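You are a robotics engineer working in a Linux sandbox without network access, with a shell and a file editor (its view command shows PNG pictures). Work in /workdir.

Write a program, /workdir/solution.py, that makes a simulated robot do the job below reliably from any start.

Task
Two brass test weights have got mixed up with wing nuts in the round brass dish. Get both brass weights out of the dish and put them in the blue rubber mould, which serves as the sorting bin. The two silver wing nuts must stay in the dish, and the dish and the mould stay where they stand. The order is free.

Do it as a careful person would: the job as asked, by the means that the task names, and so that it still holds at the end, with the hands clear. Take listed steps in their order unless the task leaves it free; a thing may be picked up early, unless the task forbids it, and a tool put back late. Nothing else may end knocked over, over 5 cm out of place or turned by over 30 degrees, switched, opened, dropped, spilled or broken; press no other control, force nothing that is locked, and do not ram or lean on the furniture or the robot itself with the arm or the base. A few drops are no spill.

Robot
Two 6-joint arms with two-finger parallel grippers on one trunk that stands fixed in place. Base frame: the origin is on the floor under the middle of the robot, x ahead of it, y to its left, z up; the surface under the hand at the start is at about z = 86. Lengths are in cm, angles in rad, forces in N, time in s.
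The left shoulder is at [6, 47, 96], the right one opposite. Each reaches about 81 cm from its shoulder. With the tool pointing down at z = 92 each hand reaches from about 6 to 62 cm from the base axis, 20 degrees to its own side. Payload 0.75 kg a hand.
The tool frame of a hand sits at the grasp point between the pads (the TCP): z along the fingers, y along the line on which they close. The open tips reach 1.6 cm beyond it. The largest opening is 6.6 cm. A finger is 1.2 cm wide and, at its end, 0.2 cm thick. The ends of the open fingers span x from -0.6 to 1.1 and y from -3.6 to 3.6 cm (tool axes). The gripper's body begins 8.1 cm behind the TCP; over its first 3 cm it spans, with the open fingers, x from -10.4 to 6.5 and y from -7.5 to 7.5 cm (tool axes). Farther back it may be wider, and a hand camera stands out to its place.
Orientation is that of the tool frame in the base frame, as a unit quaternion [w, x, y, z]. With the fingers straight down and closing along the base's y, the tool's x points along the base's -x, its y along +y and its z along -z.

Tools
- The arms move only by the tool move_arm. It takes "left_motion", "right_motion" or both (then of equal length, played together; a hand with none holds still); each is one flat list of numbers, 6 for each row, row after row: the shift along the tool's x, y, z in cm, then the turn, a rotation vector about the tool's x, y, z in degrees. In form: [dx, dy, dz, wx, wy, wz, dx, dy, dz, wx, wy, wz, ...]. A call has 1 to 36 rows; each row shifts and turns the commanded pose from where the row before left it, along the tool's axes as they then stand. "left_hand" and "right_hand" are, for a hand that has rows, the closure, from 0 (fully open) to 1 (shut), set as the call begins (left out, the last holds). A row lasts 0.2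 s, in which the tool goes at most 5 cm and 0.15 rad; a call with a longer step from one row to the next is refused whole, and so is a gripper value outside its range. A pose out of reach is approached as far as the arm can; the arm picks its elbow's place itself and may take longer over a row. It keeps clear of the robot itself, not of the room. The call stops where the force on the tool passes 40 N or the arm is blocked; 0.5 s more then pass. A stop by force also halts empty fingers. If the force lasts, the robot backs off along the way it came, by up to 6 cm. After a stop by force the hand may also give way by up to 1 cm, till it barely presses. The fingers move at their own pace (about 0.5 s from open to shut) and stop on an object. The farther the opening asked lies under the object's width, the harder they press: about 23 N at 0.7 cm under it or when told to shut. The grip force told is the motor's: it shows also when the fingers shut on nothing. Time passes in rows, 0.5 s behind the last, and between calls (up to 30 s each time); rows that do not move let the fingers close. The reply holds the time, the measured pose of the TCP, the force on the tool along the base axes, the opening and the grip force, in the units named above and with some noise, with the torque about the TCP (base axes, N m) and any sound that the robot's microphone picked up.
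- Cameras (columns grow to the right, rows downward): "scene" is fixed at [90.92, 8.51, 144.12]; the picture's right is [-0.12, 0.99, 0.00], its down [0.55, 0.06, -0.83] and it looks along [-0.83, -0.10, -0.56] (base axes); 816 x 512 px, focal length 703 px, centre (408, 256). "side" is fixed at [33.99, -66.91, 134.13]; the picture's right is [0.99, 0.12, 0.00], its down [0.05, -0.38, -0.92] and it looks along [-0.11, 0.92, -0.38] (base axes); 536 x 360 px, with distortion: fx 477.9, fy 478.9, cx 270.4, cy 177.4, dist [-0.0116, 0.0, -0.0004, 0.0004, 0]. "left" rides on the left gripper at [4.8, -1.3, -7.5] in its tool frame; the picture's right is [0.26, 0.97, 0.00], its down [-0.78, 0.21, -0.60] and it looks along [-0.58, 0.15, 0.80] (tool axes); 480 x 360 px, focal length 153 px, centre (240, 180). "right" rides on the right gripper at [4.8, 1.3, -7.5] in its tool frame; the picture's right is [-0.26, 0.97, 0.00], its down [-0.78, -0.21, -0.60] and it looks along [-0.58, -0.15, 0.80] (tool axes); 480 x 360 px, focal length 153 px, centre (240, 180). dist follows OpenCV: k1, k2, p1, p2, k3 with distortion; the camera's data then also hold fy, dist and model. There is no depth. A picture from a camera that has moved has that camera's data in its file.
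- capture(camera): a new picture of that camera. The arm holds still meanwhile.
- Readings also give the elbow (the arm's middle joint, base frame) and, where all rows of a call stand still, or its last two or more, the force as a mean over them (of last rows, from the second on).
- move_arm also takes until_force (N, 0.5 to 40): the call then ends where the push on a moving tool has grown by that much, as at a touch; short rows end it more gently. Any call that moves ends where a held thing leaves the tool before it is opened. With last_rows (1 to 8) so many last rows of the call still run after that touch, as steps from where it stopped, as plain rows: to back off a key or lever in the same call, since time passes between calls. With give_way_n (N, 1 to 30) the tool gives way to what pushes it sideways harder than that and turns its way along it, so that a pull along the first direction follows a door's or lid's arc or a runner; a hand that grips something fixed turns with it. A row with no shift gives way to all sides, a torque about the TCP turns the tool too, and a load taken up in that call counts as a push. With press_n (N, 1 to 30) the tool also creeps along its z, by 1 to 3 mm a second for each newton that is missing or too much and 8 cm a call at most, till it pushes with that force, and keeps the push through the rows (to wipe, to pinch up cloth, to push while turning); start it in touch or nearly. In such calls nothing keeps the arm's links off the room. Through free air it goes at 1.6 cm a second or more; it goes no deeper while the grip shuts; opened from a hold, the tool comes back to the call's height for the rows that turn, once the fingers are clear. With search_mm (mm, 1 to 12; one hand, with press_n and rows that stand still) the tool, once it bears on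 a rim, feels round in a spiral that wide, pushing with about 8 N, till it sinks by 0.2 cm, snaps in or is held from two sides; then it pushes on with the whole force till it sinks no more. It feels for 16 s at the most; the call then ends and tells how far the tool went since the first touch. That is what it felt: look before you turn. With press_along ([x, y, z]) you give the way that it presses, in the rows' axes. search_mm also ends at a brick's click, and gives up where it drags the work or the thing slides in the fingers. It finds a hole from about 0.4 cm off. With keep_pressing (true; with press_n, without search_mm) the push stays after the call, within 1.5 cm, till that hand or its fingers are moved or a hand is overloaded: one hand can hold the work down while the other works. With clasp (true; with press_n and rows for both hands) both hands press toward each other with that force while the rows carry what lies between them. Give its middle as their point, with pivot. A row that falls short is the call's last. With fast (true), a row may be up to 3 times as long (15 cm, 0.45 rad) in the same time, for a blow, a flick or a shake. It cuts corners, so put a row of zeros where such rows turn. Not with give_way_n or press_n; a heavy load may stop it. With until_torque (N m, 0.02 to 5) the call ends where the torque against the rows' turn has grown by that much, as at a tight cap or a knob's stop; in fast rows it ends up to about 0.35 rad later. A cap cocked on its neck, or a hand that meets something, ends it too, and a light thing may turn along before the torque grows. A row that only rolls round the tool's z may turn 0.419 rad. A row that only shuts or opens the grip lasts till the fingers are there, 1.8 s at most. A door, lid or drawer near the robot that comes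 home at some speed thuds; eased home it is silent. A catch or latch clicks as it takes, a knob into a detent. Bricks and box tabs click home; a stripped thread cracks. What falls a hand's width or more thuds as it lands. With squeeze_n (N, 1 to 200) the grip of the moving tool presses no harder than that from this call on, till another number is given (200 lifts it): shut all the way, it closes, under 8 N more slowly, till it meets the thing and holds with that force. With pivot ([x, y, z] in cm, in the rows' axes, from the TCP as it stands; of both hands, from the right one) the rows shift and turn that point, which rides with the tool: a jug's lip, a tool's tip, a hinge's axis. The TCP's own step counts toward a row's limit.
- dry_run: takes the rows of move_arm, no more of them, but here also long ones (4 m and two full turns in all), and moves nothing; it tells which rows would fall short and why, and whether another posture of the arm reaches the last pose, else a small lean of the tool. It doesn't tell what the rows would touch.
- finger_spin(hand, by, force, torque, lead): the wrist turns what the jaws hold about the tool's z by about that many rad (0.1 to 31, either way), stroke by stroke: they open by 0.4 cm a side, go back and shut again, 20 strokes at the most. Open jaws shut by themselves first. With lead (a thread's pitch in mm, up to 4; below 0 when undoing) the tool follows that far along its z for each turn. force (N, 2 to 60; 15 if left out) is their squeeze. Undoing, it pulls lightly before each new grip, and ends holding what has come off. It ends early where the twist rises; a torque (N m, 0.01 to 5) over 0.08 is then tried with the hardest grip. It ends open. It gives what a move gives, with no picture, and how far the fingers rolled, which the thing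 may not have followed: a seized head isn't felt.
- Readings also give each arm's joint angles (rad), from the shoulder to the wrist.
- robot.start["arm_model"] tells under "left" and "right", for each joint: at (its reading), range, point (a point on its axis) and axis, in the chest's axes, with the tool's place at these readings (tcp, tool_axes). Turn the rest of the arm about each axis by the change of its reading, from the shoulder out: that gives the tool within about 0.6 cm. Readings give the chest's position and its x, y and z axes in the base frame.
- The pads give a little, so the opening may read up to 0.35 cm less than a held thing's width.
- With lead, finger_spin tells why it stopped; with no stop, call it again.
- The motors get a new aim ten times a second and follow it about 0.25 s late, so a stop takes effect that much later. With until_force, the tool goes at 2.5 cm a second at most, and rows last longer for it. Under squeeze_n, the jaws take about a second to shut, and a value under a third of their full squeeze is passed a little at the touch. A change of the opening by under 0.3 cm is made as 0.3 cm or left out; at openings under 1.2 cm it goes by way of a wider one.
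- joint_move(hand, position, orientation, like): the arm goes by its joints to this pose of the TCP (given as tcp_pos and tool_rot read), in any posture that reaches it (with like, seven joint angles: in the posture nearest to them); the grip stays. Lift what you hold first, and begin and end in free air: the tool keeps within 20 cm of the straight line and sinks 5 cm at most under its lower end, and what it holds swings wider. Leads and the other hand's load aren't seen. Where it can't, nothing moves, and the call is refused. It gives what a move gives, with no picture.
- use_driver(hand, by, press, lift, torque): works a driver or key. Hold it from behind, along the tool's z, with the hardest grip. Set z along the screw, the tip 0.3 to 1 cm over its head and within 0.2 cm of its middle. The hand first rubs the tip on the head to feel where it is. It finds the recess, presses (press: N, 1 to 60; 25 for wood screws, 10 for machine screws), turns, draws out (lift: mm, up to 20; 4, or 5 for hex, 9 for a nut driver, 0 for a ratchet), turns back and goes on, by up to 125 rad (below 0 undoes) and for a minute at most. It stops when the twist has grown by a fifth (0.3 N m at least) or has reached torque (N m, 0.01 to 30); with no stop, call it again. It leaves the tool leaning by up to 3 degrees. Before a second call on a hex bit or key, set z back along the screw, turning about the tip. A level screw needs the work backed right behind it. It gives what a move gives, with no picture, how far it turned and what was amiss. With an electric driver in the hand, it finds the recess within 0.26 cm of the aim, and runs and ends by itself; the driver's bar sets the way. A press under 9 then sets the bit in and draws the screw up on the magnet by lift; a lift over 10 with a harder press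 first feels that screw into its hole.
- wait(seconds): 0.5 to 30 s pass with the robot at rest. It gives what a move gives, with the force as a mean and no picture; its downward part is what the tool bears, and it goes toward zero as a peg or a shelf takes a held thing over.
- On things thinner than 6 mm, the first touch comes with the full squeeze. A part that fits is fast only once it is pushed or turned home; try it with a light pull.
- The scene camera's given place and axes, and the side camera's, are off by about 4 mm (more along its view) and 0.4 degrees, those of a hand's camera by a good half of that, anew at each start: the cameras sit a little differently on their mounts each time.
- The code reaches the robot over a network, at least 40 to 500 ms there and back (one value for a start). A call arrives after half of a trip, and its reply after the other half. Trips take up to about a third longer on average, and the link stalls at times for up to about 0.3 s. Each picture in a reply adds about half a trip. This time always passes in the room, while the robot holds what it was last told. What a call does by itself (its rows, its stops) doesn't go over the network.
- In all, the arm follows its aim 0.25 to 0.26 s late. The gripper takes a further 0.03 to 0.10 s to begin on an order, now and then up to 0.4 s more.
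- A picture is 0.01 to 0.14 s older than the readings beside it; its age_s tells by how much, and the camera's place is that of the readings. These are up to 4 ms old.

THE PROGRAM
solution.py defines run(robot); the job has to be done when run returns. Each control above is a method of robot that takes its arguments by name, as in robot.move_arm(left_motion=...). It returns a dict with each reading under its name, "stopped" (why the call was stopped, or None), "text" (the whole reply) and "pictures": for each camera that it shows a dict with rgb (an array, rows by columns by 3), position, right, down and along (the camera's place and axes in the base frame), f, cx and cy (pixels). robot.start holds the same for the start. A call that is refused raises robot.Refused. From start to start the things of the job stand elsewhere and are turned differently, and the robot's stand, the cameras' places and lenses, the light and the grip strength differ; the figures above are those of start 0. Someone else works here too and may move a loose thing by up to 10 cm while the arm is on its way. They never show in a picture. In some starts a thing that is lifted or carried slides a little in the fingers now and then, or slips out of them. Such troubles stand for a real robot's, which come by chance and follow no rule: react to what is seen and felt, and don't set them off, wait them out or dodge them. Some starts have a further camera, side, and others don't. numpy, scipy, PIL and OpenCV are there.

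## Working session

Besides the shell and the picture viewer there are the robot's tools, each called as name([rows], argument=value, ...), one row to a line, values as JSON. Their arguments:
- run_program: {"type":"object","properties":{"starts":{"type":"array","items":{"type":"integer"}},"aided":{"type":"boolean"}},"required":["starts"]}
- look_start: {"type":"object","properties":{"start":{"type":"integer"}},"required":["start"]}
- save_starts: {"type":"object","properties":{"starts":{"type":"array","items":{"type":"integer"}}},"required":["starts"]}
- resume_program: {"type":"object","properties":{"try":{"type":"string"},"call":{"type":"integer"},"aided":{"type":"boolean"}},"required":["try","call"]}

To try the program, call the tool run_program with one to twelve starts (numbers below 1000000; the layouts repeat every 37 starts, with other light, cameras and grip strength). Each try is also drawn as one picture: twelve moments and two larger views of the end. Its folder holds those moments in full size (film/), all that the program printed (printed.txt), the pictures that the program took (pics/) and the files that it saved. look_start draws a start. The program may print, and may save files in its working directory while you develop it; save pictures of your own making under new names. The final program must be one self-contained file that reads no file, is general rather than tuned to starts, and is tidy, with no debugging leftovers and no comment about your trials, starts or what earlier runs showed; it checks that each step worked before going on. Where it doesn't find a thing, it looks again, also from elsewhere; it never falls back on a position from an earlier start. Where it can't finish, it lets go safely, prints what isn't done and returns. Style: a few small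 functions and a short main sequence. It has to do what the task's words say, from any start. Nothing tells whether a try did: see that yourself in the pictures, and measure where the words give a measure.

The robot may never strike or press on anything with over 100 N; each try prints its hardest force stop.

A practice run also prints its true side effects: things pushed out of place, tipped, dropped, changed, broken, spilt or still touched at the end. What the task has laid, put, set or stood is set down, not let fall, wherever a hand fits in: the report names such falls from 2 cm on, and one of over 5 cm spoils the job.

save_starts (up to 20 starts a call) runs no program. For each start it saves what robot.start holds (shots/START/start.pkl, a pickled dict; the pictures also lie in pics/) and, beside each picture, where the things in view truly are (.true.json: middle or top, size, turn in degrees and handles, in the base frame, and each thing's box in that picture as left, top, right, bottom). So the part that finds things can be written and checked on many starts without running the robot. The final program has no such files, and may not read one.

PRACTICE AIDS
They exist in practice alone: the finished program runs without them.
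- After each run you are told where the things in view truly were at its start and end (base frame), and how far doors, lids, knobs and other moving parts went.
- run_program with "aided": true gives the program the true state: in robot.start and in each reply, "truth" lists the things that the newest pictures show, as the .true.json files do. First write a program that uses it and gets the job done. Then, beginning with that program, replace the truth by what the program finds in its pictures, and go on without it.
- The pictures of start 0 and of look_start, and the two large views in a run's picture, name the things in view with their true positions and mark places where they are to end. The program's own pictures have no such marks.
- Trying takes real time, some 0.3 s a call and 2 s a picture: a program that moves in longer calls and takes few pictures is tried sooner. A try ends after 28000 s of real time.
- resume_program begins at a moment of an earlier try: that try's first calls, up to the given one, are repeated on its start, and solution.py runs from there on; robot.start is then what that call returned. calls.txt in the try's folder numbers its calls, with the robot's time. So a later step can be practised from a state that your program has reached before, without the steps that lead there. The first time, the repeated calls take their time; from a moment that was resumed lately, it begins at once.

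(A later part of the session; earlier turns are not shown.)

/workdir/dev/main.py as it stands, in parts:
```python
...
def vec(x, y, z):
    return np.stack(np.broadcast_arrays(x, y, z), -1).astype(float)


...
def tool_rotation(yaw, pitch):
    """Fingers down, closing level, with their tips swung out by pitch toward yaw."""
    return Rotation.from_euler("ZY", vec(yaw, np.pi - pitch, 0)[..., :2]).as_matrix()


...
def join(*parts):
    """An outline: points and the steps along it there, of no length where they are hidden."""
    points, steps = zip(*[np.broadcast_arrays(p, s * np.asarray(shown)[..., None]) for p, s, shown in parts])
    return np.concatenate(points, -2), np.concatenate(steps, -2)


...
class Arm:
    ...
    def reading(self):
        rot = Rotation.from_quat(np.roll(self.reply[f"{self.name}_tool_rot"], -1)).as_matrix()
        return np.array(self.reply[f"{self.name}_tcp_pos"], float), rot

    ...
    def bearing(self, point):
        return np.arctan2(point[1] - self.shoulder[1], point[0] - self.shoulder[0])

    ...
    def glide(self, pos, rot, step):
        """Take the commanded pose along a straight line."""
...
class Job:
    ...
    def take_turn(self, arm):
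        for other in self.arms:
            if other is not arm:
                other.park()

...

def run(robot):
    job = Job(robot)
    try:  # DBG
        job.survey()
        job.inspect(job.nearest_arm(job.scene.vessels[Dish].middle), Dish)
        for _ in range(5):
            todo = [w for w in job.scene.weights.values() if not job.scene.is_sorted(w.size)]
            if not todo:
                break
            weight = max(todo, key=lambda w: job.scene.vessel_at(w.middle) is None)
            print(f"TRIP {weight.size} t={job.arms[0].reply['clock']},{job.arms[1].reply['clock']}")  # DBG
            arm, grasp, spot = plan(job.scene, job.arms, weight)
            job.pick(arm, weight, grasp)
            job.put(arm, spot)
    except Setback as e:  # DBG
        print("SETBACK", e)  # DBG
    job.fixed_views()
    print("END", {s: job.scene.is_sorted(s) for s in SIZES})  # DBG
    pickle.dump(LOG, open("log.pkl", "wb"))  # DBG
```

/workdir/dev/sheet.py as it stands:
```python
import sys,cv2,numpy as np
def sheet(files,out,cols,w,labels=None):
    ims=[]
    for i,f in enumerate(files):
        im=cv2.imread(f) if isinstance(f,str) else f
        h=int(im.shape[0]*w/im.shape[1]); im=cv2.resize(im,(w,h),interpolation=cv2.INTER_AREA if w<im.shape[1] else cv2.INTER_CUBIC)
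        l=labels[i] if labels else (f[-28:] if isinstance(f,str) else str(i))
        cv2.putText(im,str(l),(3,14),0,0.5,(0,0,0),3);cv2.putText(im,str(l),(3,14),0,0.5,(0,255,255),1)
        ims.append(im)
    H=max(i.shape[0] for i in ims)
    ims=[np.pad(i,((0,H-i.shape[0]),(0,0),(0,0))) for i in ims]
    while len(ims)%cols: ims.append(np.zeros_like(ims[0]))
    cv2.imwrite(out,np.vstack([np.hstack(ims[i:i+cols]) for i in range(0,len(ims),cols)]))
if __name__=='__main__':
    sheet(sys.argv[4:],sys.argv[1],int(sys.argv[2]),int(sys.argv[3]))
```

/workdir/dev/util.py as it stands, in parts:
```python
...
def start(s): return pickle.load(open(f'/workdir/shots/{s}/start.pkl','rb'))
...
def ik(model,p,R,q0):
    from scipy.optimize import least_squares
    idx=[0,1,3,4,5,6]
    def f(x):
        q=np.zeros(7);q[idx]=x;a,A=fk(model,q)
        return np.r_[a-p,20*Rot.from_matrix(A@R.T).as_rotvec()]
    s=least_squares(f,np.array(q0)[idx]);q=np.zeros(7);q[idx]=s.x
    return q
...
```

View /workdir/dev/a.png

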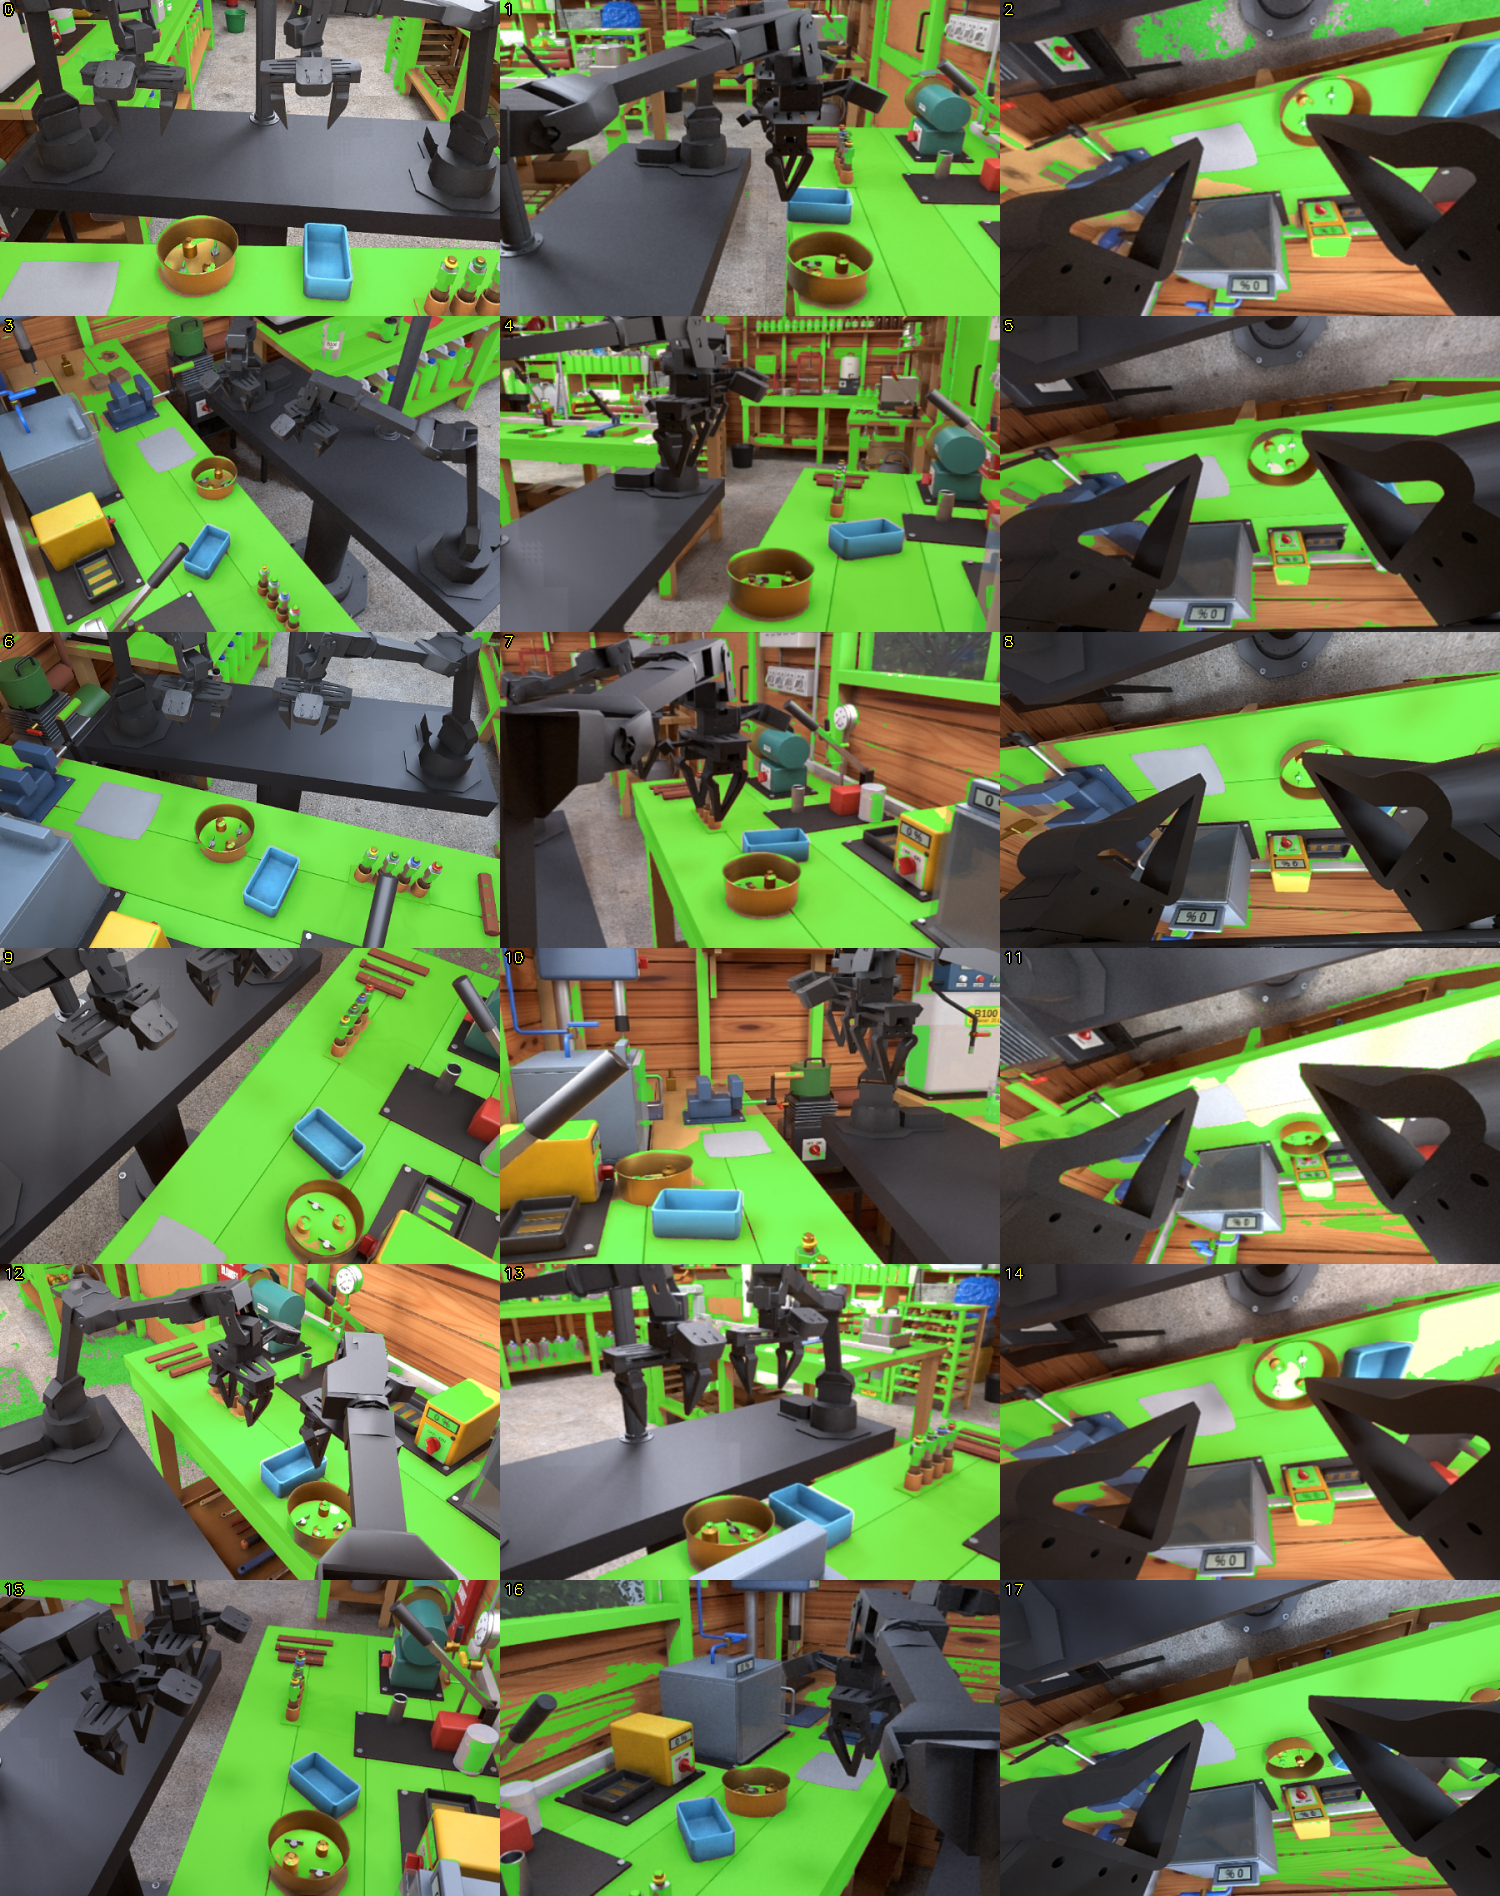

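run_program(starts=[24,0], aided=true)

```text
start 24: the program ran to its end; ended at 106 s after 83 calls; force stops 0; side effects: none; picture: runs/007_start24/film.png
truly, at the start (base frame, cm): middle test weight middle [46.3, 8.0, 88.0], turned 6.0 degrees; soap mould middle [48.1, 22.1, 88.5], turned 176.0 degrees; large test weight middle [41.7, 3.5, 88.2], turned 6.0 degrees; diesel injector middle [42.2, 33.3, 92.5], turned 6.0 degrees; diesel injector middle [41.8, 37.3, 92.5], turned 6.0 degrees; diesel injector middle [41.4, 41.2, 92.5], turned 6.0 degrees; diesel injector middle [41.0, 45.2, 92.5], turned 6.0 degrees; injector rack middle [41.6, 39.3, 88.0], turned 6.0 degrees; wing nut middle [41.3, 8.0, 87.2], turned 6.0 degrees; brass dish middle [44.0, 5.7, 88.9], turned 6.0 degrees; wing nut middle [46.7, 3.5, 87.2], turned 6.0 degrees; injector tester pump lever middle [68.5, 33.9, 109.9], turned to -0.0 degrees (shut 0.0, open 40.0); rusty pipe nipple middle [38.6, 58.8, 87.3], turned 96.0 degrees; workshop rag middle [46.6, -27.2, 86.1], its own corners [[40.3, -37.3, 86.1], [54.9, -35.2, 86.1], [52.6, -17.7, 86.1], [38.0, -19.8, 86.2]], 100% lying open; pressure pipe union middle [73.1, 39.9, 108.0], turned to 85.0 degrees (shut 0.0, open 85.0); rusty coach bolt middle [37.5, 64.5, 86.9], turned 96.0 degrees
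truly, at the end (base frame, cm): middle test weight middle [46.1, 22.7, 88.1], turned 53.0 degrees; soap mould middle [48.1, 22.1, 88.5], turned 176.0 degrees; large test weight middle [50.1, 22.7, 88.3], turned -136.0 degrees; diesel injector middle [42.2, 33.3, 92.5], turned 6.0 degrees; diesel injector middle [41.8, 37.3, 92.5], turned 6.0 degrees; diesel injector middle [41.4, 41.2, 92.5], turned 6.0 degrees; vice crank middle [33.8, -52.0, 94.3], turned to 0.0 degrees (shut 0.0, open 360.0); diesel injector middle [41.0, 45.2, 92.5], turned 6.0 degrees; injector rack middle [41.6, 39.3, 88.0], turned 6.0 degrees; bench vice jaw middle [45.2, -50.9, 94.3], slid to 0.0 (shut 0.0, open 5.6); workshop rag middle [46.6, -27.2, 86.1], its own corners [[40.3, -37.3, 86.1], [54.9, -35.2, 86.1], [52.6, -17.7, 86.1], [38.0, -19.8, 86.2]], 100% lying open; wing nut middle [41.3, 8.0, 87.2], turned 6.0 degrees; rusty pipe nipple middle [38.6, 58.8, 87.3], turned 96.0 degrees; brass dish middle [44.0, 5.7, 88.9], turned 6.0 degrees; rusty coach bolt middle [37.5, 64.5, 86.9], turned 96.0 degrees; wing nut middle [46.7, 3.5, 87.2], turned 6.0 degrees
truly, parts that move: injector tester pump lever turns from 0 (shut) to 40 (open) degrees: -0 at the start, -0 to -0 on the way, -0 at the end; pressure pipe union turns from 0 (shut) to 85 (open) degrees: 85 at the start, 85 to 85 on the way, 85 at the end; vice crank turns from 0 (shut) to 360 (open) degrees: 0 at the start, 0 to 0 on the way, 0 at the end; bench vice jaw slides from 0 (shut) to 56 (open) mm: 0 at the start, 0 to 0 on the way, 0 at the end; battery charger switch turns from 0 (shut) to 70 (open) degrees: -0 at the start, -0 to -0 on the way, -0 at the end; blow booth door turns from 0 (shut) to 105 (open) degrees: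 0 at the start, 0 to 0 on the way, 0 at the end
1  5.44] level 0.51 [-4.2  1.1] score 1.18
      track large by [-0.1   0.07  0.12] axis [-0. -0.  1.] score 0.72
    settle 1 err [-0.09  0.02 -0.35] 0.7 cmd [-0.44 -0.02 -0.51] z 91.55
      dish [44.26  5.62] level 0.33 [-3.5  1.4] score 1.09
      track large by [ 0.09  0.05 -0.1 ] axis [-0.  0.  1.] score 0.87
    settle 4 err [0.1  0.01 0.09] 0.3 cmd [ 0.07 -0.24  2.3 ] z 89.89
      dish [44.25  5.65] level 0.31 [-3.4  1.4] score 1.16
      track large by [-0.    0.02 -0.02] axis [-0.01  0.    1.  ] score 0.81
    settle 4 err [ 0.03  0.1  -0.08] 0.1 cmd [-0.15 -0.37  2.19] z 88.70
      dish [44.22  5.64] level 0.32 [-3.3  1.4] score 1.15
      track large by [-0.01  0.    0.06] axis [-0.01  0.01  1.  ] score 0.87
    miss [ 0.07  0.11 -0.14]
    gripped 2.48 held [ 0.34 -0.04  1.08] [ 0.17  0.01 -0.98]
    put left cost 3.1 yaw -70 pitch -5 gap 0.31 unseen 0.0 stretch 53.1 pos [50.09 21.67 88.9 ]
    settle 0 err [-0.09 -0.26  0.79] 2.2 cmd [0.  0.  2.5] z 97.19
      mould [47.88 22.28 -0.11] level 0.50 [-2.8  2. ] score 0.99
      track large by [ 0.04 -0.06 -0.21] axis [0.07 0.05 1.  ] score 0.96
    hold [0.27 0.07 1.28] [ 0.17  0.01 -0.99] width 2.48
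    put left cost 3.2 yaw -70 pitch -10 gap 0.28 unseen 0.0 stretch 53.0 pos [49.79 22.18 88.97]
    settle 1 err [ 0.2   0.28 -0.07] 0.7 cmd [0.09 0.26 1.71] z 95.40
      mould [48.18 22.32  3.03] level 0.00 [-1.8  1.4] score 1.15
      track large by [-0.06 -0.03  0.06] axis [-0.   -0.03  1.  ] score 0.99
    hold [0.25 0.02 1.21] [ 0.16  0.01 -0.99] width 2.48
    settle 2 err [-0.08 -0.02 -0.35] 0.3 cmd [-0.04  0.22 -0.56] z 91.62
      mould [48.29 22.25 -0.12] level 0.00 [-2.3  1.2] score 1.16
      track large by [ 0.   -0.   -0.04] axis [ 0.02 -0.    1.  ] score 1.00
    hold [0.24 0.02 1.25] [ 0.17  0.01 -0.99] width 2.48
    settle 2 err [ 0.12  0.04 -0.13] 0.3 cmd [-0.25  0.2  -0.56] z 88.84
      mould [48.51 22.22  3.02] level 0.45 [-2.1  2.4] score 0.92
      track large by [ 0.03 -0.05 -0.06] axis [ 0.03 -0.02  1.  ] score 0.91
    hold [0.19 0.06 1.3 ] [ 0.16  0.01 -0.99] width 2.48
    release at [50.42 22.59 88.04] [ 0.03 -0.02  1.  ] low 86.75
  inspect mould left 0.0
    settle 0 err [ 0.1  -0.06  1.44] 1.7 cmd [0.  0.  2.5] z 100.44
      mould [48.18 22.3   3.03] level 0.36 [-1.7  1.2] score 1.15
      weights [1.1, 0.67, 1.02, 0.59] large [50.27 22.75 87.75] [ 0. -0.  1.]
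      weights [1.02, 0.62] small [46.26 23.02 87.55] [ 0. -0.  1.]
END {'large': True, 'small': True}

start 0: the program ran to its end; ended at 46 s after 29 calls; force stops 0; side effects: none; picture: runs/007_start0/film.png
truly, at the start (base frame, cm): middle test weight middle [41.3, -4.4, 88.0], turned 5.0 degrees; soap mould middle [37.6, 15.3, 88.5], turned 1.0 degrees; large test weight middle [36.6, -8.8, 88.2], turned 5.0 degrees; brass dish middle [38.9, -6.6, 88.9], turned 5.0 degrees; wing nut middle [41.6, -8.9, 87.2], turned 5.0 degrees; wing nut middle [36.2, -4.3, 87.2], turned 5.0 degrees; workshop rag middle [47.8, -28.6, 86.1], its own corners [[41.4, -38.5, 86.1], [56.0, -36.6, 86.1], [54.0, -19.1, 86.1], [39.4, -20.9, 86.2]], 100% lying open; diesel injector middle [44.5, 32.0, 92.5], turned 5.0 degrees; diesel injector middle [44.2, 36.0, 92.5], turned 5.0 degrees; diesel injector middle [43.9, 40.0, 92.5], turned 5.0 degrees; injector rack middle [44.0, 38.0, 88.0], turned 5.0 degrees; vice crank middle [34.7, -53.1, 94.3], turned to 0.0 degrees (shut 0.0, open 360.0); diesel injector middle [43.5, 44.0, 92.5], turned 5.0 degrees; blow booth door middle [68.9, -29.3, 97.7], turned to 0.0 degrees (shut 0.0, open 105.0); bench vice jaw middle [46.0, -52.1, 94.3], slid to 0.0 (shut 0.0, open 5.6)
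truly, at the end (base frame, cm): middle test weight middle [41.3, -4.4, 88.0], turned 5.0 degrees; soap mould middle [37.6, 15.3, 88.5], turned 1.0 degrees; large test weight middle [36.2, -8.5, 88.2], turned 6.0 degrees; diesel injector middle [44.2, 36.0, 92.5], turned 5.0 degrees; diesel injector middle [44.5, 32.0, 92.5], turned 5.0 degrees; vice crank middle [34.7, -53.1, 94.3], turned to 0.0 degrees (shut 0.0, open 360.0); diesel injector middle [43.9, 40.0, 92.5], turned 5.0 degrees; diesel injector middle [43.5, 44.0, 92.5], turned 5.0 degrees; injector rack middle [44.0, 38.0, 88.0], turned 5.0 degrees; bench vice jaw middle [46.0, -52.1, 94.3], slid to 0.0 (shut 0.0, open 5.6); workshop rag middle [47.8, -28.6, 86.1], its own corners [[41.4, -38.5, 86.1], [56.0, -36.6, 86.1], [54.0, -19.1, 86.1], [39.4, -20.9, 86.2]], 100% lying open; rusty pipe nipple middle [41.4, 57.6, 87.3], turned 95.0 degrees; wing nut middle [41.6, -8.9, 87.2], turned 5.0 degrees; brass dish middle [38.9, -6.6, 88.9], turned 5.0 degrees; wing nut middle [36.2, -4.3, 87.2], turned 5.0 degrees; rusty coach bolt middle [40.3, 63.3, 86.9], turned 95.0 degrees
truly, parts that move: vice crank turns from 0 (shut) to 360 (open) degrees: 0 at the start, 0 to 0 on the way, 0 at the end; blow booth door turns from 0 (shut) to 105 (open) degrees: 0 at the start, 0 to 0 on the way, 0 at the end; bench vice jaw slides from 0 (shut) to 56 (open) mm: 0 at the start, 0 to 0 on the way, 0 at the end; battery charger switch turns from 0 (shut) to 70 (open) degrees: -0 at the start, -0 to -0 on the way, -0 at the end
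      dish [39.85 -6.57] level -0.10 [-0.2 -0.2] score 1.07
      mould [38.22 15.07  0.01] level -0.03 [-0.3 -0.1] score 1.06
  inspect dish right 0.0
    settle 1 err [0.06 0.32 0.53] 0.7 cmd [ 0.02  0.27 -0.31] z 99.53
      dish [39.44 -6.26] level -0.26 [-2.3 -3.5] score 1.09
      weights [0.79, 0.51, 0.78, 0.63] large [36.82 -8.34 87.64] [-0.   -0.01  1.  ]
      weights [0.78, 0.63] small [42.03 -4.32 87.45] [-0. -0.  1.]
TRIP large t=2.3,9.9
    handover [51.  0. 86.] cost 1.5 room 7.0 gap 6.3
    routes [8.6, 37.4, 25.2, 23.0] spot None 
         left cost 5.3 yaw -53 pitch 30 gap 0.39 unseen 2.0 stretch 58.6 pos [36.92 -8.13 88.85]
         -> left cost 3.3 yaw -40 pitch 20 gap 0.49 unseen 0.0 stretch 43.8 pos [40.22 14.51 89.19]
    settle 1 err [-0.02 -0.3  -0.14] 0.3 cmd [-0.17 -0.3  -0.27] z 95.21
      dish [38.99 -6.92] level -0.31 [2.2 1.2] score 1.04
      track large by [ 0.23 -0.12 -0.12] axis [-0.01 -0.01  1.  ] score 0.78
    settle 2 err [-0.12  0.04 -0.34] 0.8 cmd [-0.11 -0.22  2.12] z 91.39
      dish [39.04 -6.69] level -0.40 [2.8 1.3] score 1.01
      track large by [-0.05 -0.17 -0.05] axis [-0.01 -0.01  1.  ] score 0.88
    settle 2 err [-0.1  -0.1   0.13] 0.2 cmd [-0.03 -0.12  2.03] z 89.81
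      dish [39.   -6.75] level -0.34 [2.4 1.8] score 0.95
      track large by [0.05 0.05 0.09] axis [-0.01 -0.01  1.  ] score 0.61
    settle 4 err [-0.02 -0.18  0.68] 0.7 cmd [-0.09  0.03 -0.17] z 89.45
      dish [38.96 -6.76] level -0.32 [2.2 2. ] score 0.92
      track large by [0.03 0.11 0.07] axis [-0.01 -0.01  1.  ] score 0.75
    miss [-0.01 -0.27  0.64]
SETBACK the fingers did not get round the weight
END {'large': False, 'small': False}
```

```bash
cd /workdir; head -c 1500 runs/007_start0/calls.txt; ls runs/007_start0 runs/007_start0/pics | head -40; grep -E "settle|TRIP|gripped|release" runs/007_start24/printed.txt | head -30
```

```text
1 2.3 s move_arm
2 4.3 s move_arm
3 4.5 s capture
4 4.7 s capture
5 7.9 s move_arm
6 9.9 s move_arm
7 10.1 s capture
8 17.8 s move_arm
9 20.4 s move_arm
10 21.8 s move_arm
11 25.4 s move_arm
12 28.6 s move_arm
13 28.7 s capture
14 30.4 s move_arm
15 31.6 s move_arm
16 31.7 s capture
17 32.9 s move_arm
18 33.8 s move_arm
19 33.9 s capture
20 35.1 s move_arm
21 35.9 s move_arm
22 36.7 s move_arm
23 37.5 s move_arm
24 38.4 s move_arm
25 38.5 s capture
26 42.4 s move_arm
27 45.8 s move_arm
28 45.9 s capture
29 46.1 s capture
runs/007_start0:
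calls.txt
film
film.png
log.pkl
pics
printed.txt
solution.py

runs/007_start0/pics:
000_left.json
000_left.png
000_right.json
000_right.png
000_scene.json
000_scene.png
000_side.json
000_side.png
003_scene.json
003_scene.png
004_side.json
004_side.png
008_right.json
008_right.png
016_left.json
016_left.png
020_left.json
020_left.png
023_left.json
023_left.png
030_left.json
030_left.png
034_scene.json
034_scene.png
035_side.json
035_side.png
    settle 1 err [ 0.16 -0.3   0.18] 0.0 cmd [ 0.07 -0.3  -0.13] z 99.18
TRIP small t=10.4,4.7
    settle 1 err [ 0.05 -0.01  0.59] 0.4 cmd [-0.08 -0.03 -0.09] z 95.68
    settle 3 err [ 0.15 -0.14  0.3 ] 0.6 cmd [0.01 0.07 2.35] z 91.80
    settle 4 err [ 0.14  0.02 -0.06] 0.1 cmd [ 0.04  0.21 -0.62] z 89.47
    settle 3 err [ 0.04 -0.05  0.05] 0.4 cmd [-0.15 -0.27 -0.06] z 88.59
    gripped 2.08 held [ 0.19 -0.05  1.33] [ 0.18 -0.   -0.98]
    settle 1 err [ 0.03  0.14 -0.07] 0.5 cmd [-0.13  0.31  1.57] z 96.26
    settle 0 err [-0.01  0.52  0.3 ] 0.7 cmd [-0.18  0.7   1.94] z 96.39
    settle 2 err [-0.04 -0.17 -0.03] 0.2 cmd [-0.03 -0.14 -0.18] z 92.56
    settle 2 err [ 0.15 -0.16  0.3 ] 0.9 cmd [-0.4   0.45 -1.19] z 89.89
    release at [46.6  22.64 88.12] [ 0.02 -0.03  1.  ] low 87.02
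    settle 1 err [-0.06  0.01  0.02] 0.3 cmd [-0.24  0.21  0.92] z 99.02
TRIP large t=53.7,4.7
    settle 1 err [ 0.2  -0.14  0.44] 0.6 cmd [-0.24 -0.16 -0.07] z 95.72
    settle 1 err [-0.09  0.02 -0.35] 0.7 cmd [-0.44 -0.02 -0.51] z 91.55
    settle 4 err [0.1  0.01 0.09] 0.3 cmd [ 0.07 -0.24  2.3 ] z 89.89
    settle 4 err [ 0.03  0.1  -0.08] 0.1 cmd [-0.15 -0.37  2.19] z 88.70
    gripped 2.48 held [ 0.34 -0.04  1.08] [ 0.17  0.01 -0.98]
    settle 0 err [-0.09 -0.26  0.79] 2.2 cmd [0.  0.  2.5] z 97.19
    settle 1 err [ 0.2   0.28 -0.07] 0.7 cmd [0.09 0.26 1.71] z 95.40
    settle 2 err [-0.08 -0.02 -0.35] 0.3 cmd [-0.04  0.22 -0.56] z 91.62
    settle 2 err [ 0.12  0.04 -0.13] 0.3 cmd [-0.25  0.2  -0.56] z 88.84
    release at [50.42 22.59 88.04] [ 0.03 -0.02  1.  ] low 86.75
    settle 0 err [ 0.1  -0.06  1.44] 1.7 cmd [0.  0.  2.5] z 100.44
```

```bash
cd /workdir; python3 - <<'E'
s=open('dev/main.py').read()
s=s[:s.index('def run(robot)')]+'''
def run(robot):
    job=Job(robot); arm=job.arms[1]; job.take_turn(arm); out=[]
    def go(d,step,tag=''):
        a=arm.reading()[0]; arm.glide(arm.command[0]+d,arm.command[1],step)
        out.append((tag,np.array(d),step,arm.command,arm.reading(),arm.reply['right_joint angles'],arm.reply['right_wrist_force'],a))
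    for pos,pitch in ((vec(42,-10,104),0.2),(vec(52,-6,101),0.45)):
        rot=tool_rotation(arm.bearing(pos),pitch); arm.glide(pos,rot,3)
        for d,step,n in ((3.5,1.0,3),(2,1.0,4),(1,1.01,6),(1,0.3,6),(0.4,1.0,14),(3.5,0.3,3),(3.5,5,3)):
            go(pos-arm.command[0],2,'reset'); go([0,0,0],1,'wait')
            for i in range(n): go([0,0,-d],step)
            go([0,0,0],1,'wait')
        go(pos-arm.command[0],2,'reset'); go([0,0,-6],1)
        for d in ([.4,0,0],)*4+([-.4,0,0],)*4+([0,.4,0],)*4+([0,-.4,0],)*4+([0,0,.5],)*8: go(d,1,'lat')
    pickle.dump(out,open('log.pkl','wb'))
'''
open('solution.py','w').write(s)
E
```

```text
(no output)
```

run_program(starts=[0], aided=true)

```text
start 0: the program ran to its end; ended at 190 s after 175 calls; force stops 0; side effects: none; picture: runs/008_start0/film.png
truly, at the start (base frame, cm): middle test weight middle [41.3, -4.4, 88.0], turned 5.0 degrees; soap mould middle [37.6, 15.3, 88.5], turned 1.0 degrees; large test weight middle [36.6, -8.8, 88.2], turned 5.0 degrees; brass dish middle [38.9, -6.6, 88.9], turned 5.0 degrees; wing nut middle [41.6, -8.9, 87.2], turned 5.0 degrees; wing nut middle [36.2, -4.3, 87.2], turned 5.0 degrees; workshop rag middle [47.8, -28.6, 86.1], its own corners [[41.4, -38.5, 86.1], [56.0, -36.6, 86.1], [54.0, -19.1, 86.1], [39.4, -20.9, 86.2]], 100% lying open; diesel injector middle [44.5, 32.0, 92.5], turned 5.0 degrees; diesel injector middle [44.2, 36.0, 92.5], turned 5.0 degrees; diesel injector middle [43.9, 40.0, 92.5], turned 5.0 degrees; injector rack middle [44.0, 38.0, 88.0], turned 5.0 degrees; vice crank middle [34.7, -53.1, 94.3], turned to 0.0 degrees (shut 0.0, open 360.0); diesel injector middle [43.5, 44.0, 92.5], turned 5.0 degrees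; blow booth door middle [68.9, -29.3, 97.7], turned to 0.0 degrees (shut 0.0, open 105.0); bench vice jaw middle [46.0, -52.1, 94.3], slid to 0.0 (shut 0.0, open 5.6)
truly, at the end (base frame, cm): middle test weight middle [41.3, -4.4, 88.0], turned 5.0 degrees; soap mould middle [37.6, 15.3, 88.5], turned 1.0 degrees; large test weight middle [36.6, -8.8, 88.2], turned 5.0 degrees; wing nut middle [41.6, -8.9, 87.2], turned 5.0 degrees; brass dish middle [38.9, -6.6, 88.9], turned 5.0 degrees; wing nut middle [36.2, -4.3, 87.2], turned 5.0 degrees; battery charger switch middle [72.5, -3.8, 90.5], turned to -0.0 degrees (shut 0.0, open 70.0); workshop rag middle [47.8, -28.6, 86.1], its own corners [[41.4, -38.5, 86.1], [56.0, -36.6, 86.1], [54.0, -19.1, 86.1], [39.4, -20.9, 86.2]], 100% lying open; diesel injector middle [44.2, 36.0, 92.5], turned 5.0 degrees; diesel injector middle [44.5, 32.0, 92.5], turned 5.0 degrees; diesel injector middle [43.9, 40.0, 92.5], turned 5.0 degrees; diesel injector middle [43.5, 44.0, 92.5], turned 5.0 degrees; blow booth door middle [68.9, -29.3, 97.7], turned to 0.0 degrees (shut 0.0, open 105.0); injector rack middle [44.0, 38.0, 88.0], turned 5.0 degrees; rusty pipe nipple middle [41.4, 57.6, 87.3], turned 95.0 degrees; rusty coach bolt middle [40.3, 63.3, 86.9], turned 95.0 degrees
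truly, parts that move: vice crank turns from 0 (shut) to 360 (open) degrees: 0 at the start, 0 to 0 on the way, 0 at the end; blow booth door turns from 0 (shut) to 105 (open) degrees: 0 at the start, 0 to 0 on the way, 0 at the end; bench vice jaw slides from 0 (shut) to 56 (open) mm: 0 at the start, 0 to 0 on the way, 0 at the end; battery charger switch turns from 0 (shut) to 70 (open) degrees: -0 at the start, -0 to -0 on the way, -0 at the end
```

```bash
cd /workdir; python3 - <<'E'
import pickle,numpy as np,glob
np.set_printoptions(precision=2,suppress=True,linewidth=200)
L=pickle.load(open(sorted(glob.glob('runs/*_start0'))[-1]+'/log.pkl','rb'))
o=''
for tag,d,step,c,r,q,f,a in L:
    if tag=='reset': print(o);o=''
    if tag=='lat': o+=f'\n  {d} moved {(r[0]-a)}' if L.index and len(o)<1200 else ''
    else: o+=f' {tag[:1]}[{d[2]:.1f}/{step}]{r[0][2]-c[0][2]:.2f}' if tag=='' and '[' not in o else f' {tag[:1]}{r[0][2]-c[0][2]:.2f}'
print(o)
E
```

```text
 r0.23 w0.23 [-3.5/1.0]0.22 0.65 0.71 w0.70
 r-1.40 w-1.35 [-2.0/1.0]-1.05 -1.05 -0.57 -0.06 w-0.09
 r-0.89 w-0.85 [-1.0/1.01]-0.55 -0.75 -0.63 -0.51 -0.67 -0.65 w-0.73
 r-1.30 w-1.29 [-1.0/0.3]-0.72 -0.88 -0.95 -0.88 -0.88 -0.60 w-0.61
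 r-1.16 w-1.11 [-0.4/1.0]-0.71 -0.66 -0.69 -0.80 -0.84 -0.85 -0.76 -0.89 -0.83 -0.92 -0.75 -0.85 -0.85 -0.69 w-0.70
 r-1.41 w-1.26 [-3.5/0.3]-1.09 -0.46 0.48 w0.47
 r-1.68 w-1.57 [-3.5/5]-0.84 -0.52 0.51 w0.43
 r-1.33 [-6.0/1]-1.03
  [0.4 0.  0. ] moved [ 0.26 -0.05  0.21]
  [0.4 0.  0. ] moved [0.36 0.03 0.61]
  [0.4 0.  0. ] moved [0.38 0.   0.25]
  [0.4 0.  0. ] moved [0.47 0.07 0.06]
  [-0.4  0.   0. ] moved [-0.12 -0.09 -0.27]
  [-0.4  0.   0. ] moved [-0.37 -0.01 -0.54]
  [-0.4  0.   0. ] moved [-0.38  0.03 -0.49]
  [-0.4  0.   0. ] moved [-0.37  0.   -0.2 ]
  [0.  0.4 0. ] moved [-0.23  0.19  0.  ]
  [0.  0.4 0. ] moved [0.02 0.38 0.41]
  [0.  0.4 0. ] moved [0.01 0.29 0.46]
  [0.  0.4 0. ] moved [-0.02  0.46  0.6 ]
  [ 0.  -0.4  0. ] moved [-0.06 -0.02 -0.1 ]
  [ 0.  -0.4  0. ] moved [-0.05 -0.42 -0.68]
  [ 0.  -0.4  0. ] moved [ 0.02 -0.38 -0.55]
  [ 0.  -0.4  0. ] moved [-0.06 -0.4  -0.2 ]
  [0.  0.  0.5] moved [-0.01 -0.18  0.18]
  [0.  0.  0.5] moved [ 0.05 -0.01  0.49]
  [0.  0.  0.5] moved [ 0.   -0.02  0.43]
  [0.  0.  0.5] moved [0.01 0.05 0.47]
  [0.  0.  0.5] moved [0.03 0.04 0.57]
  [0.  0.  0.5] moved [ 0.01 -0.01  0.37]
  [0.  0.  0.5] moved [-0.01  0.    0.51]
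  [0.  0.  0.5] moved [ 0.   -0.02  0.58]
 r0.10 w0.10 [-3.5/1.0]-0.34 0.27 0.58 w0.57
 r-1.85 w-1.80 [-2.0/1.0]-1.74 -1.55 -1.33 -0.58 w-0.66
 r-1.35 w-1.22 [-1.0/1.01]-1.01 -1.23 -1.51 -1.51 -1.30 -1.21 w-1.23
 r-1.51 w-1.34 [-1.0/0.3]-1.39 -1.23 -1.93 -1.44 -1.22 -1.10 w-1.10
 r-1.86 w-1.81 [-0.4/1.0]-1.36 -1.35 -1.52 -1.48 -1.65 -1.38 -1.44 -1.41 -1.37 -1.31 -1.42 -1.30 -1.37 -1.18 w-1.18
 r-1.73 w-1.63 [-3.5/0.3]-1.77 -1.15 0.13 w0.12
 r-2.52 w-2.47 [-3.5/5]-1.77 -1.01 0.45 w0.36
 r-1.75 [-6.0/1]-1.17
  [0.4 0.  0. ] moved [0.24 0.08 0.51]
  [0.4 0.  0. ] moved [ 0.52 -0.02  0.76]
  [0.4 0.  0. ] moved [ 0.41  0.04 -0.06]
  [0.4 0.  0. ] moved [ 0.32 -0.05  0.01]
  [-0.4  0.   0. ] moved [-0.13 -0.12 -0.56]
  [-0.4  0.   0. ] moved [-0.27 -0.05 -0.66]
  [-0.4  0.   0. ] moved [-0.42 -0.03 -0.85]
  [-0.4  0.   0. ] moved [-0.43  0.07 -0.12]
  [0.  0.4 0. ] moved [-0.19  0.18 -0.02]
  [0.  0.4 0. ] moved [-0.07  0.48  0.61]
  [0.  0.4 0. ] moved [-0.01  0.38  0.69]
  [0.  0.4 0. ] moved [0.05 0.43 0.83]
  [ 0.  -0.4  0. ] moved [-0.09 -0.06 -0.21]
  [ 0.  -0.4  0. ] moved [ 0.02 -0.38 -0.67]
  [ 0.  -0.4  0. ] moved [-0.14 -0.41 -0.98]
  [ 0.  -0.4  0. ] moved [ 0.04 -0.47 -0.21]
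  [0.  0.  0.5] moved [ 0.01 -0.09  0.15]
  [0.  0.  0.5] moved [ 0.02 -0.1   0.42]
  [0.  0.  0.5] moved [0.09 0.09 0.75]
  [0.  0.  0.5] moved [-0.07 -0.04  0.27]
  [0.  0.  0.5] moved [0.   0.   0.49]
  [0.  0.  0.5] moved [0.05 0.03 0.65]
  [0.  0.  0.5] moved [0.05 0.05 0.57]
  [0.  0.  0.5] moved [-0.04 -0.03  0.34]
```

```bash
cd /workdir/dev; cat > t9.py <<'E'
from util import *
np.set_printoptions(precision=1,suppress=True,linewidth=200)
st=start(0);m=st['arm_model']['right'];print({k:np.round(v,3).tolist() for k,v in m.items()})
L=pickle.load(open('../runs/008_start0/log.pkl','rb'));idx=[0,1,3,4,5,6]
Q=[];C=[]
for tag,d,step,c,r,q,f,a in L:
    Q.append(ik(m,*r,q)[idx]);C.append(ik(m,*c,q)[idx])
    if len(Q)%60==1: print(1000*(Q[-1]-np.array(q)[idx]))
Q=np.array(Q)*1000;C=np.array(C)*1000
for i in list(range(1,14))+list(range(62,86))+list(range(150,166)):
    print(i,L[i][0][:1] or '-',' '.join(f'{a:6.1f}/{b:5.1f}' for a,b in zip(Q[i]-Q[i-1],C[i]-Q[i])))
E
python3 t9.py
```

```text
Traceback (most recent call last):
  File "/workdir/dev/t9.py", line 3, in <module>
    st=start(0);m=st['arm_model']['right'];print({k:np.round(v,3).tolist() for k,v in m.items()})
                                                    ~~~~~~~~^^^^^
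numpy._core._exceptions._UFuncOutputCastingError: Cannot cast ufunc 'multiply' output from dtype('float64') to dtype('bool') with casting rule 'same_kind'
```

```bash
cd /workdir/dev; sed -i 's/print({k:np.round(v,3).tolist() for k,v in m.items()})/print(m)/' t9.py; python3 t9.py
```

```text
{'at': [0.88, 0.16912, 0.0, 1.23569, -0.00017, 1.75039, 0.87965], 'range': [[-3.05433, 3.05433], [-1.81514, 1.22173], [0.0, 0.0], [0.03491, 3.10669], [-3.05433, 3.05433], [-1.8326, 2.19911], [-3.05433, 3.05433]], 'point': [[6.0, -47.0, -4.81], [6.0, -47.0, 0.0], [6.0, -47.0, 0.0], [12.96, -38.58, 28.57], [25.53, -23.38, 31.87], [31.81, -15.78, 33.52], [31.72, -15.89, 23.05]], 'axis': [[0.0, 0.0, 1.0], [-0.7707, 0.6372, 0.0], [0.0, 0.0, 0.0], [-0.7707, 0.6372, 0.0], [0.6284, 0.7602, 0.1651], [-0.7707, 0.6372, -0.0001], [-0.0087, -0.0106, -0.9999]], 'slides': [False, False, False, False, False, False, False], 'tcp': [31.65, -15.99, 13.55], 'tool_axes': [[-1.0, 0.0006, 0.0079], [0.0005, 0.9999, -0.0106], [-0.0079, -0.0106, -0.9999]]}
[ 0.5 -1.4  0.5  0.5 -1.9 -0.2]
[ 1.5 -2.3  1.2 -0.8 -2.2 -0.2]
[ 0.  -0.8  1.7  1.1 -0.8  0.8]
1 w    0.0/ -0.4    0.0/  6.8    0.0/ -3.0    0.0/ -2.6    0.0/ -4.6    0.0/ -2.7
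2 -   -1.1/  0.7    2.1/  0.4  114.2/  6.4    1.4/ -4.0 -118.9/ -5.1   -1.6/ -1.1
3 -    0.8/ -0.1    4.8/  6.9   96.1/  9.4   -1.4/ -2.6 -109.0/ -6.5    0.7/ -1.8
4 -   -0.3/  0.2   22.6/  8.5   80.6/  8.5   -1.7/ -0.8 -107.0/ -3.4    1.8/ -3.6
5 w   -0.0/  0.2    0.6/  8.0   -0.6/  9.1    0.0/ -0.8    0.0/ -3.5   -0.0/ -3.6
6 r    1.0/ -0.8   -2.0/-21.3 -283.8/ -9.6    1.2/ -2.0  324.5/  5.7   -1.7/ -2.0
7 w    0.1/ -1.0   -0.2/-21.1   -1.4/ -8.2   -0.0/ -2.0    1.6/  4.1    0.2/ -2.1
8 -   -0.3/ -0.7    1.2/-26.9   54.7/ 11.2    0.1/ -2.0  -56.0/ -9.4   -0.4/ -1.7
9 -    0.2/ -0.9   -1.1/-24.8   68.7/  7.6   -0.8/ -1.2  -69.4/ -6.1    0.2/ -1.9
10 -   -0.2/ -0.7    1.3/-20.2   49.6/ 15.5   -0.6/ -0.6  -57.2/-12.3    1.7/ -3.6
11 -   -0.8/  0.1   -1.0/ -8.9   53.5/ 12.8    1.1/ -1.7  -66.0/ -7.4   -1.9/ -1.7
12 w    0.4/ -0.3    1.5/-10.3   -1.7/ 14.5   -1.2/ -0.5    2.8/-10.2    0.8/ -2.4
13 r   -0.2/ -0.1   -0.4/-22.6 -242.0/  9.0    1.9/ -2.4  257.1/ -7.2   -1.2/ -1.3
62 l   -4.4/ -1.6   -0.0/-12.3   -6.2/ -5.8    0.3/ -1.6    0.0/  3.7   -4.4/ -2.4
63 l   -3.7/ -3.8   -1.0/ -0.7  -17.4/ -5.6   -2.3/  1.9    6.3/  3.9   -2.1/ -6.4
64 l   -6.2/ -3.5    4.1/  6.0  -14.1/ -9.0    2.8/  0.3    3.0/  7.7   -6.7/ -5.8
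65 l   -5.8/ -3.5   14.6/  2.5  -25.7/ -1.3    1.2/  0.3   11.1/  3.5   -6.0/ -5.7
66 l   -0.0/  2.4    1.2/ -9.8    6.0/ 10.7    1.2/ -2.1    0.9/ -4.4   -0.3/  0.5
67 l    5.5/  2.7   -1.6/-19.0   19.6/  8.6   -1.9/ -1.4   -8.9/ -2.2    6.6/ -0.1
68 l    4.9/  3.7    1.4/-31.0   12.8/ 13.1    1.9/ -4.5   -2.4/ -6.4    4.4/  1.6
69 l    6.3/  3.4   -5.1/-36.5   14.4/ 15.5   -3.4/ -2.4   -4.1/ -8.6    7.0/  0.9
70 l    6.1/  3.1   -0.9/-24.8    1.5/ -3.3   -1.1/ -2.5   -0.6/ -1.5    6.4/  0.6
71 l    5.6/  3.2   -0.2/-13.6  -12.0/ -9.0   -2.1/ -1.5   -0.4/  5.6    6.0/  0.5
72 l    3.8/  5.1   -0.2/ -2.3  -14.0/-13.0   -0.2/ -2.5    5.3/  7.2    3.8/  2.6
73 l    6.9/  3.8    2.1/  7.0  -22.1/ -9.4   -1.7/ -1.9    9.1/  5.3    6.4/  1.9
74 l    0.3/ -2.1   -0.5/ -3.9    3.9/  5.2    0.8/ -1.5   -1.6/ -0.3    0.1/ -4.0
75 l   -4.2/ -3.5    0.1/-15.2   20.7/  2.6   -1.6/  1.2   -6.5/ -0.8   -4.9/ -5.0
76 l   -5.1/ -4.1    1.0/-27.1   15.5/  4.7   -0.4/  2.9   -4.9/ -2.6   -6.9/ -4.1
77 l   -5.5/ -4.5   -8.7/-29.1   20.5/  1.5    2.6/  1.4   -8.1/ -0.9   -6.0/ -4.1
78 l   -2.8/ -1.7   -4.7/-26.4    1.3/-13.6    1.3/  0.1    5.2/  9.5   -3.1/ -1.1
79 l   -0.5/ -1.3    0.6/-28.6  -17.8/-10.0   -1.0/  1.1   19.8/  5.5   -0.3/ -0.8
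80 l   -0.6/ -0.7   -1.0/-29.0  -13.0/-11.5    0.9/  0.2   15.8/  5.6   -0.8/ -0.0
81 l    0.6/ -1.2   -0.1/-29.9  -15.6/-10.9   -0.1/  0.3   15.7/  6.0    0.6/ -0.6
82 l   -0.3/ -0.9   -1.8/-28.9  -15.9/-10.5    1.1/ -0.8   15.1/  7.1   -0.5/ -0.1
83 l    0.1/ -1.1    1.1/-30.4  -14.4/-12.1   -1.1/  0.3   15.9/  7.6    0.3/ -0.4
84 l    0.1/ -1.2   -1.2/-29.3  -15.0/-13.6   -0.0/  0.3   16.3/  8.0    0.1/ -0.6
85 l   -0.7/ -0.5   -3.3/-25.7  -13.7/-17.0    1.2/ -0.9   14.4/ 10.4   -0.9/  0.3
150 l   -4.5/ -1.4   16.2/ -1.8  -27.1/  5.1    2.2/ -3.7   10.9/ -5.0   -5.0/ -0.4
151 l   -4.3/ -1.9    8.7/  4.4  -15.4/ -6.3    1.4/ -2.7    5.0/  2.0   -4.7/ -1.2
152 l   -0.1/  3.1    2.6/-13.1   10.8/  9.7   -0.1/ -5.0   -2.3/ -7.6   -1.3/  5.6
153 l    2.2/  5.7   -0.3/-27.1   19.8/ 15.6    0.1/ -7.5   -9.5/ -9.6    4.6/  6.5
154 l    5.3/  5.4   -0.4/-40.7   25.3/ 15.1   -4.5/ -5.5  -11.2/ -9.3    8.0/  4.1
155 l    6.0/  4.4  -10.5/-43.7   22.6/ 16.6   -2.0/ -6.1  -10.2/ -9.6    6.6/  3.4
156 l    5.5/  4.4   -0.4/-31.3    1.1/ -5.9   -4.7/ -4.2   -0.1/ -0.1    7.1/  2.8
157 l    7.3/  2.7    0.4/-19.3  -18.3/ -9.7   -2.7/ -4.3    7.1/  2.5    5.5/  3.7
158 l    5.6/  2.7   -0.8/ -5.8  -18.6/-14.0   -3.4/ -3.7    8.2/  4.5    9.7/  0.2
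159 l    5.5/  2.6    1.9/  5.5  -27.6/-10.1   -3.3/ -3.1   13.0/  2.1    5.6/  0.7
160 l   -0.4/ -2.4   -1.3/ -6.4    8.2/  5.4    2.3/ -2.7   -3.2/ -5.3   -2.9/ -2.5
161 l   -5.1/ -2.8    2.4/-21.5   14.3/ 13.9    1.5/ -1.5   -3.1/-12.3   -6.7/ -2.0
162 l   -3.7/ -4.7   -0.5/-33.4   29.6/  6.4    1.0/  0.3  -13.8/ -8.3   -3.2/ -5.2
163 l   -8.1/ -2.2  -10.7/-34.8   25.9/  1.9    7.2/ -4.1  -14.0/ -3.6  -12.4/  0.7
164 l   -0.9/ -1.3   -1.0/-35.9   -4.0/ -7.0   -1.1/ -3.0    7.9/  3.5    0.2/  0.5
165 l   -1.3/  0.0   -1.4/-36.4  -12.8/ -7.8   -0.3/ -2.7   18.3/  0.5    0.7/ -0.3
```

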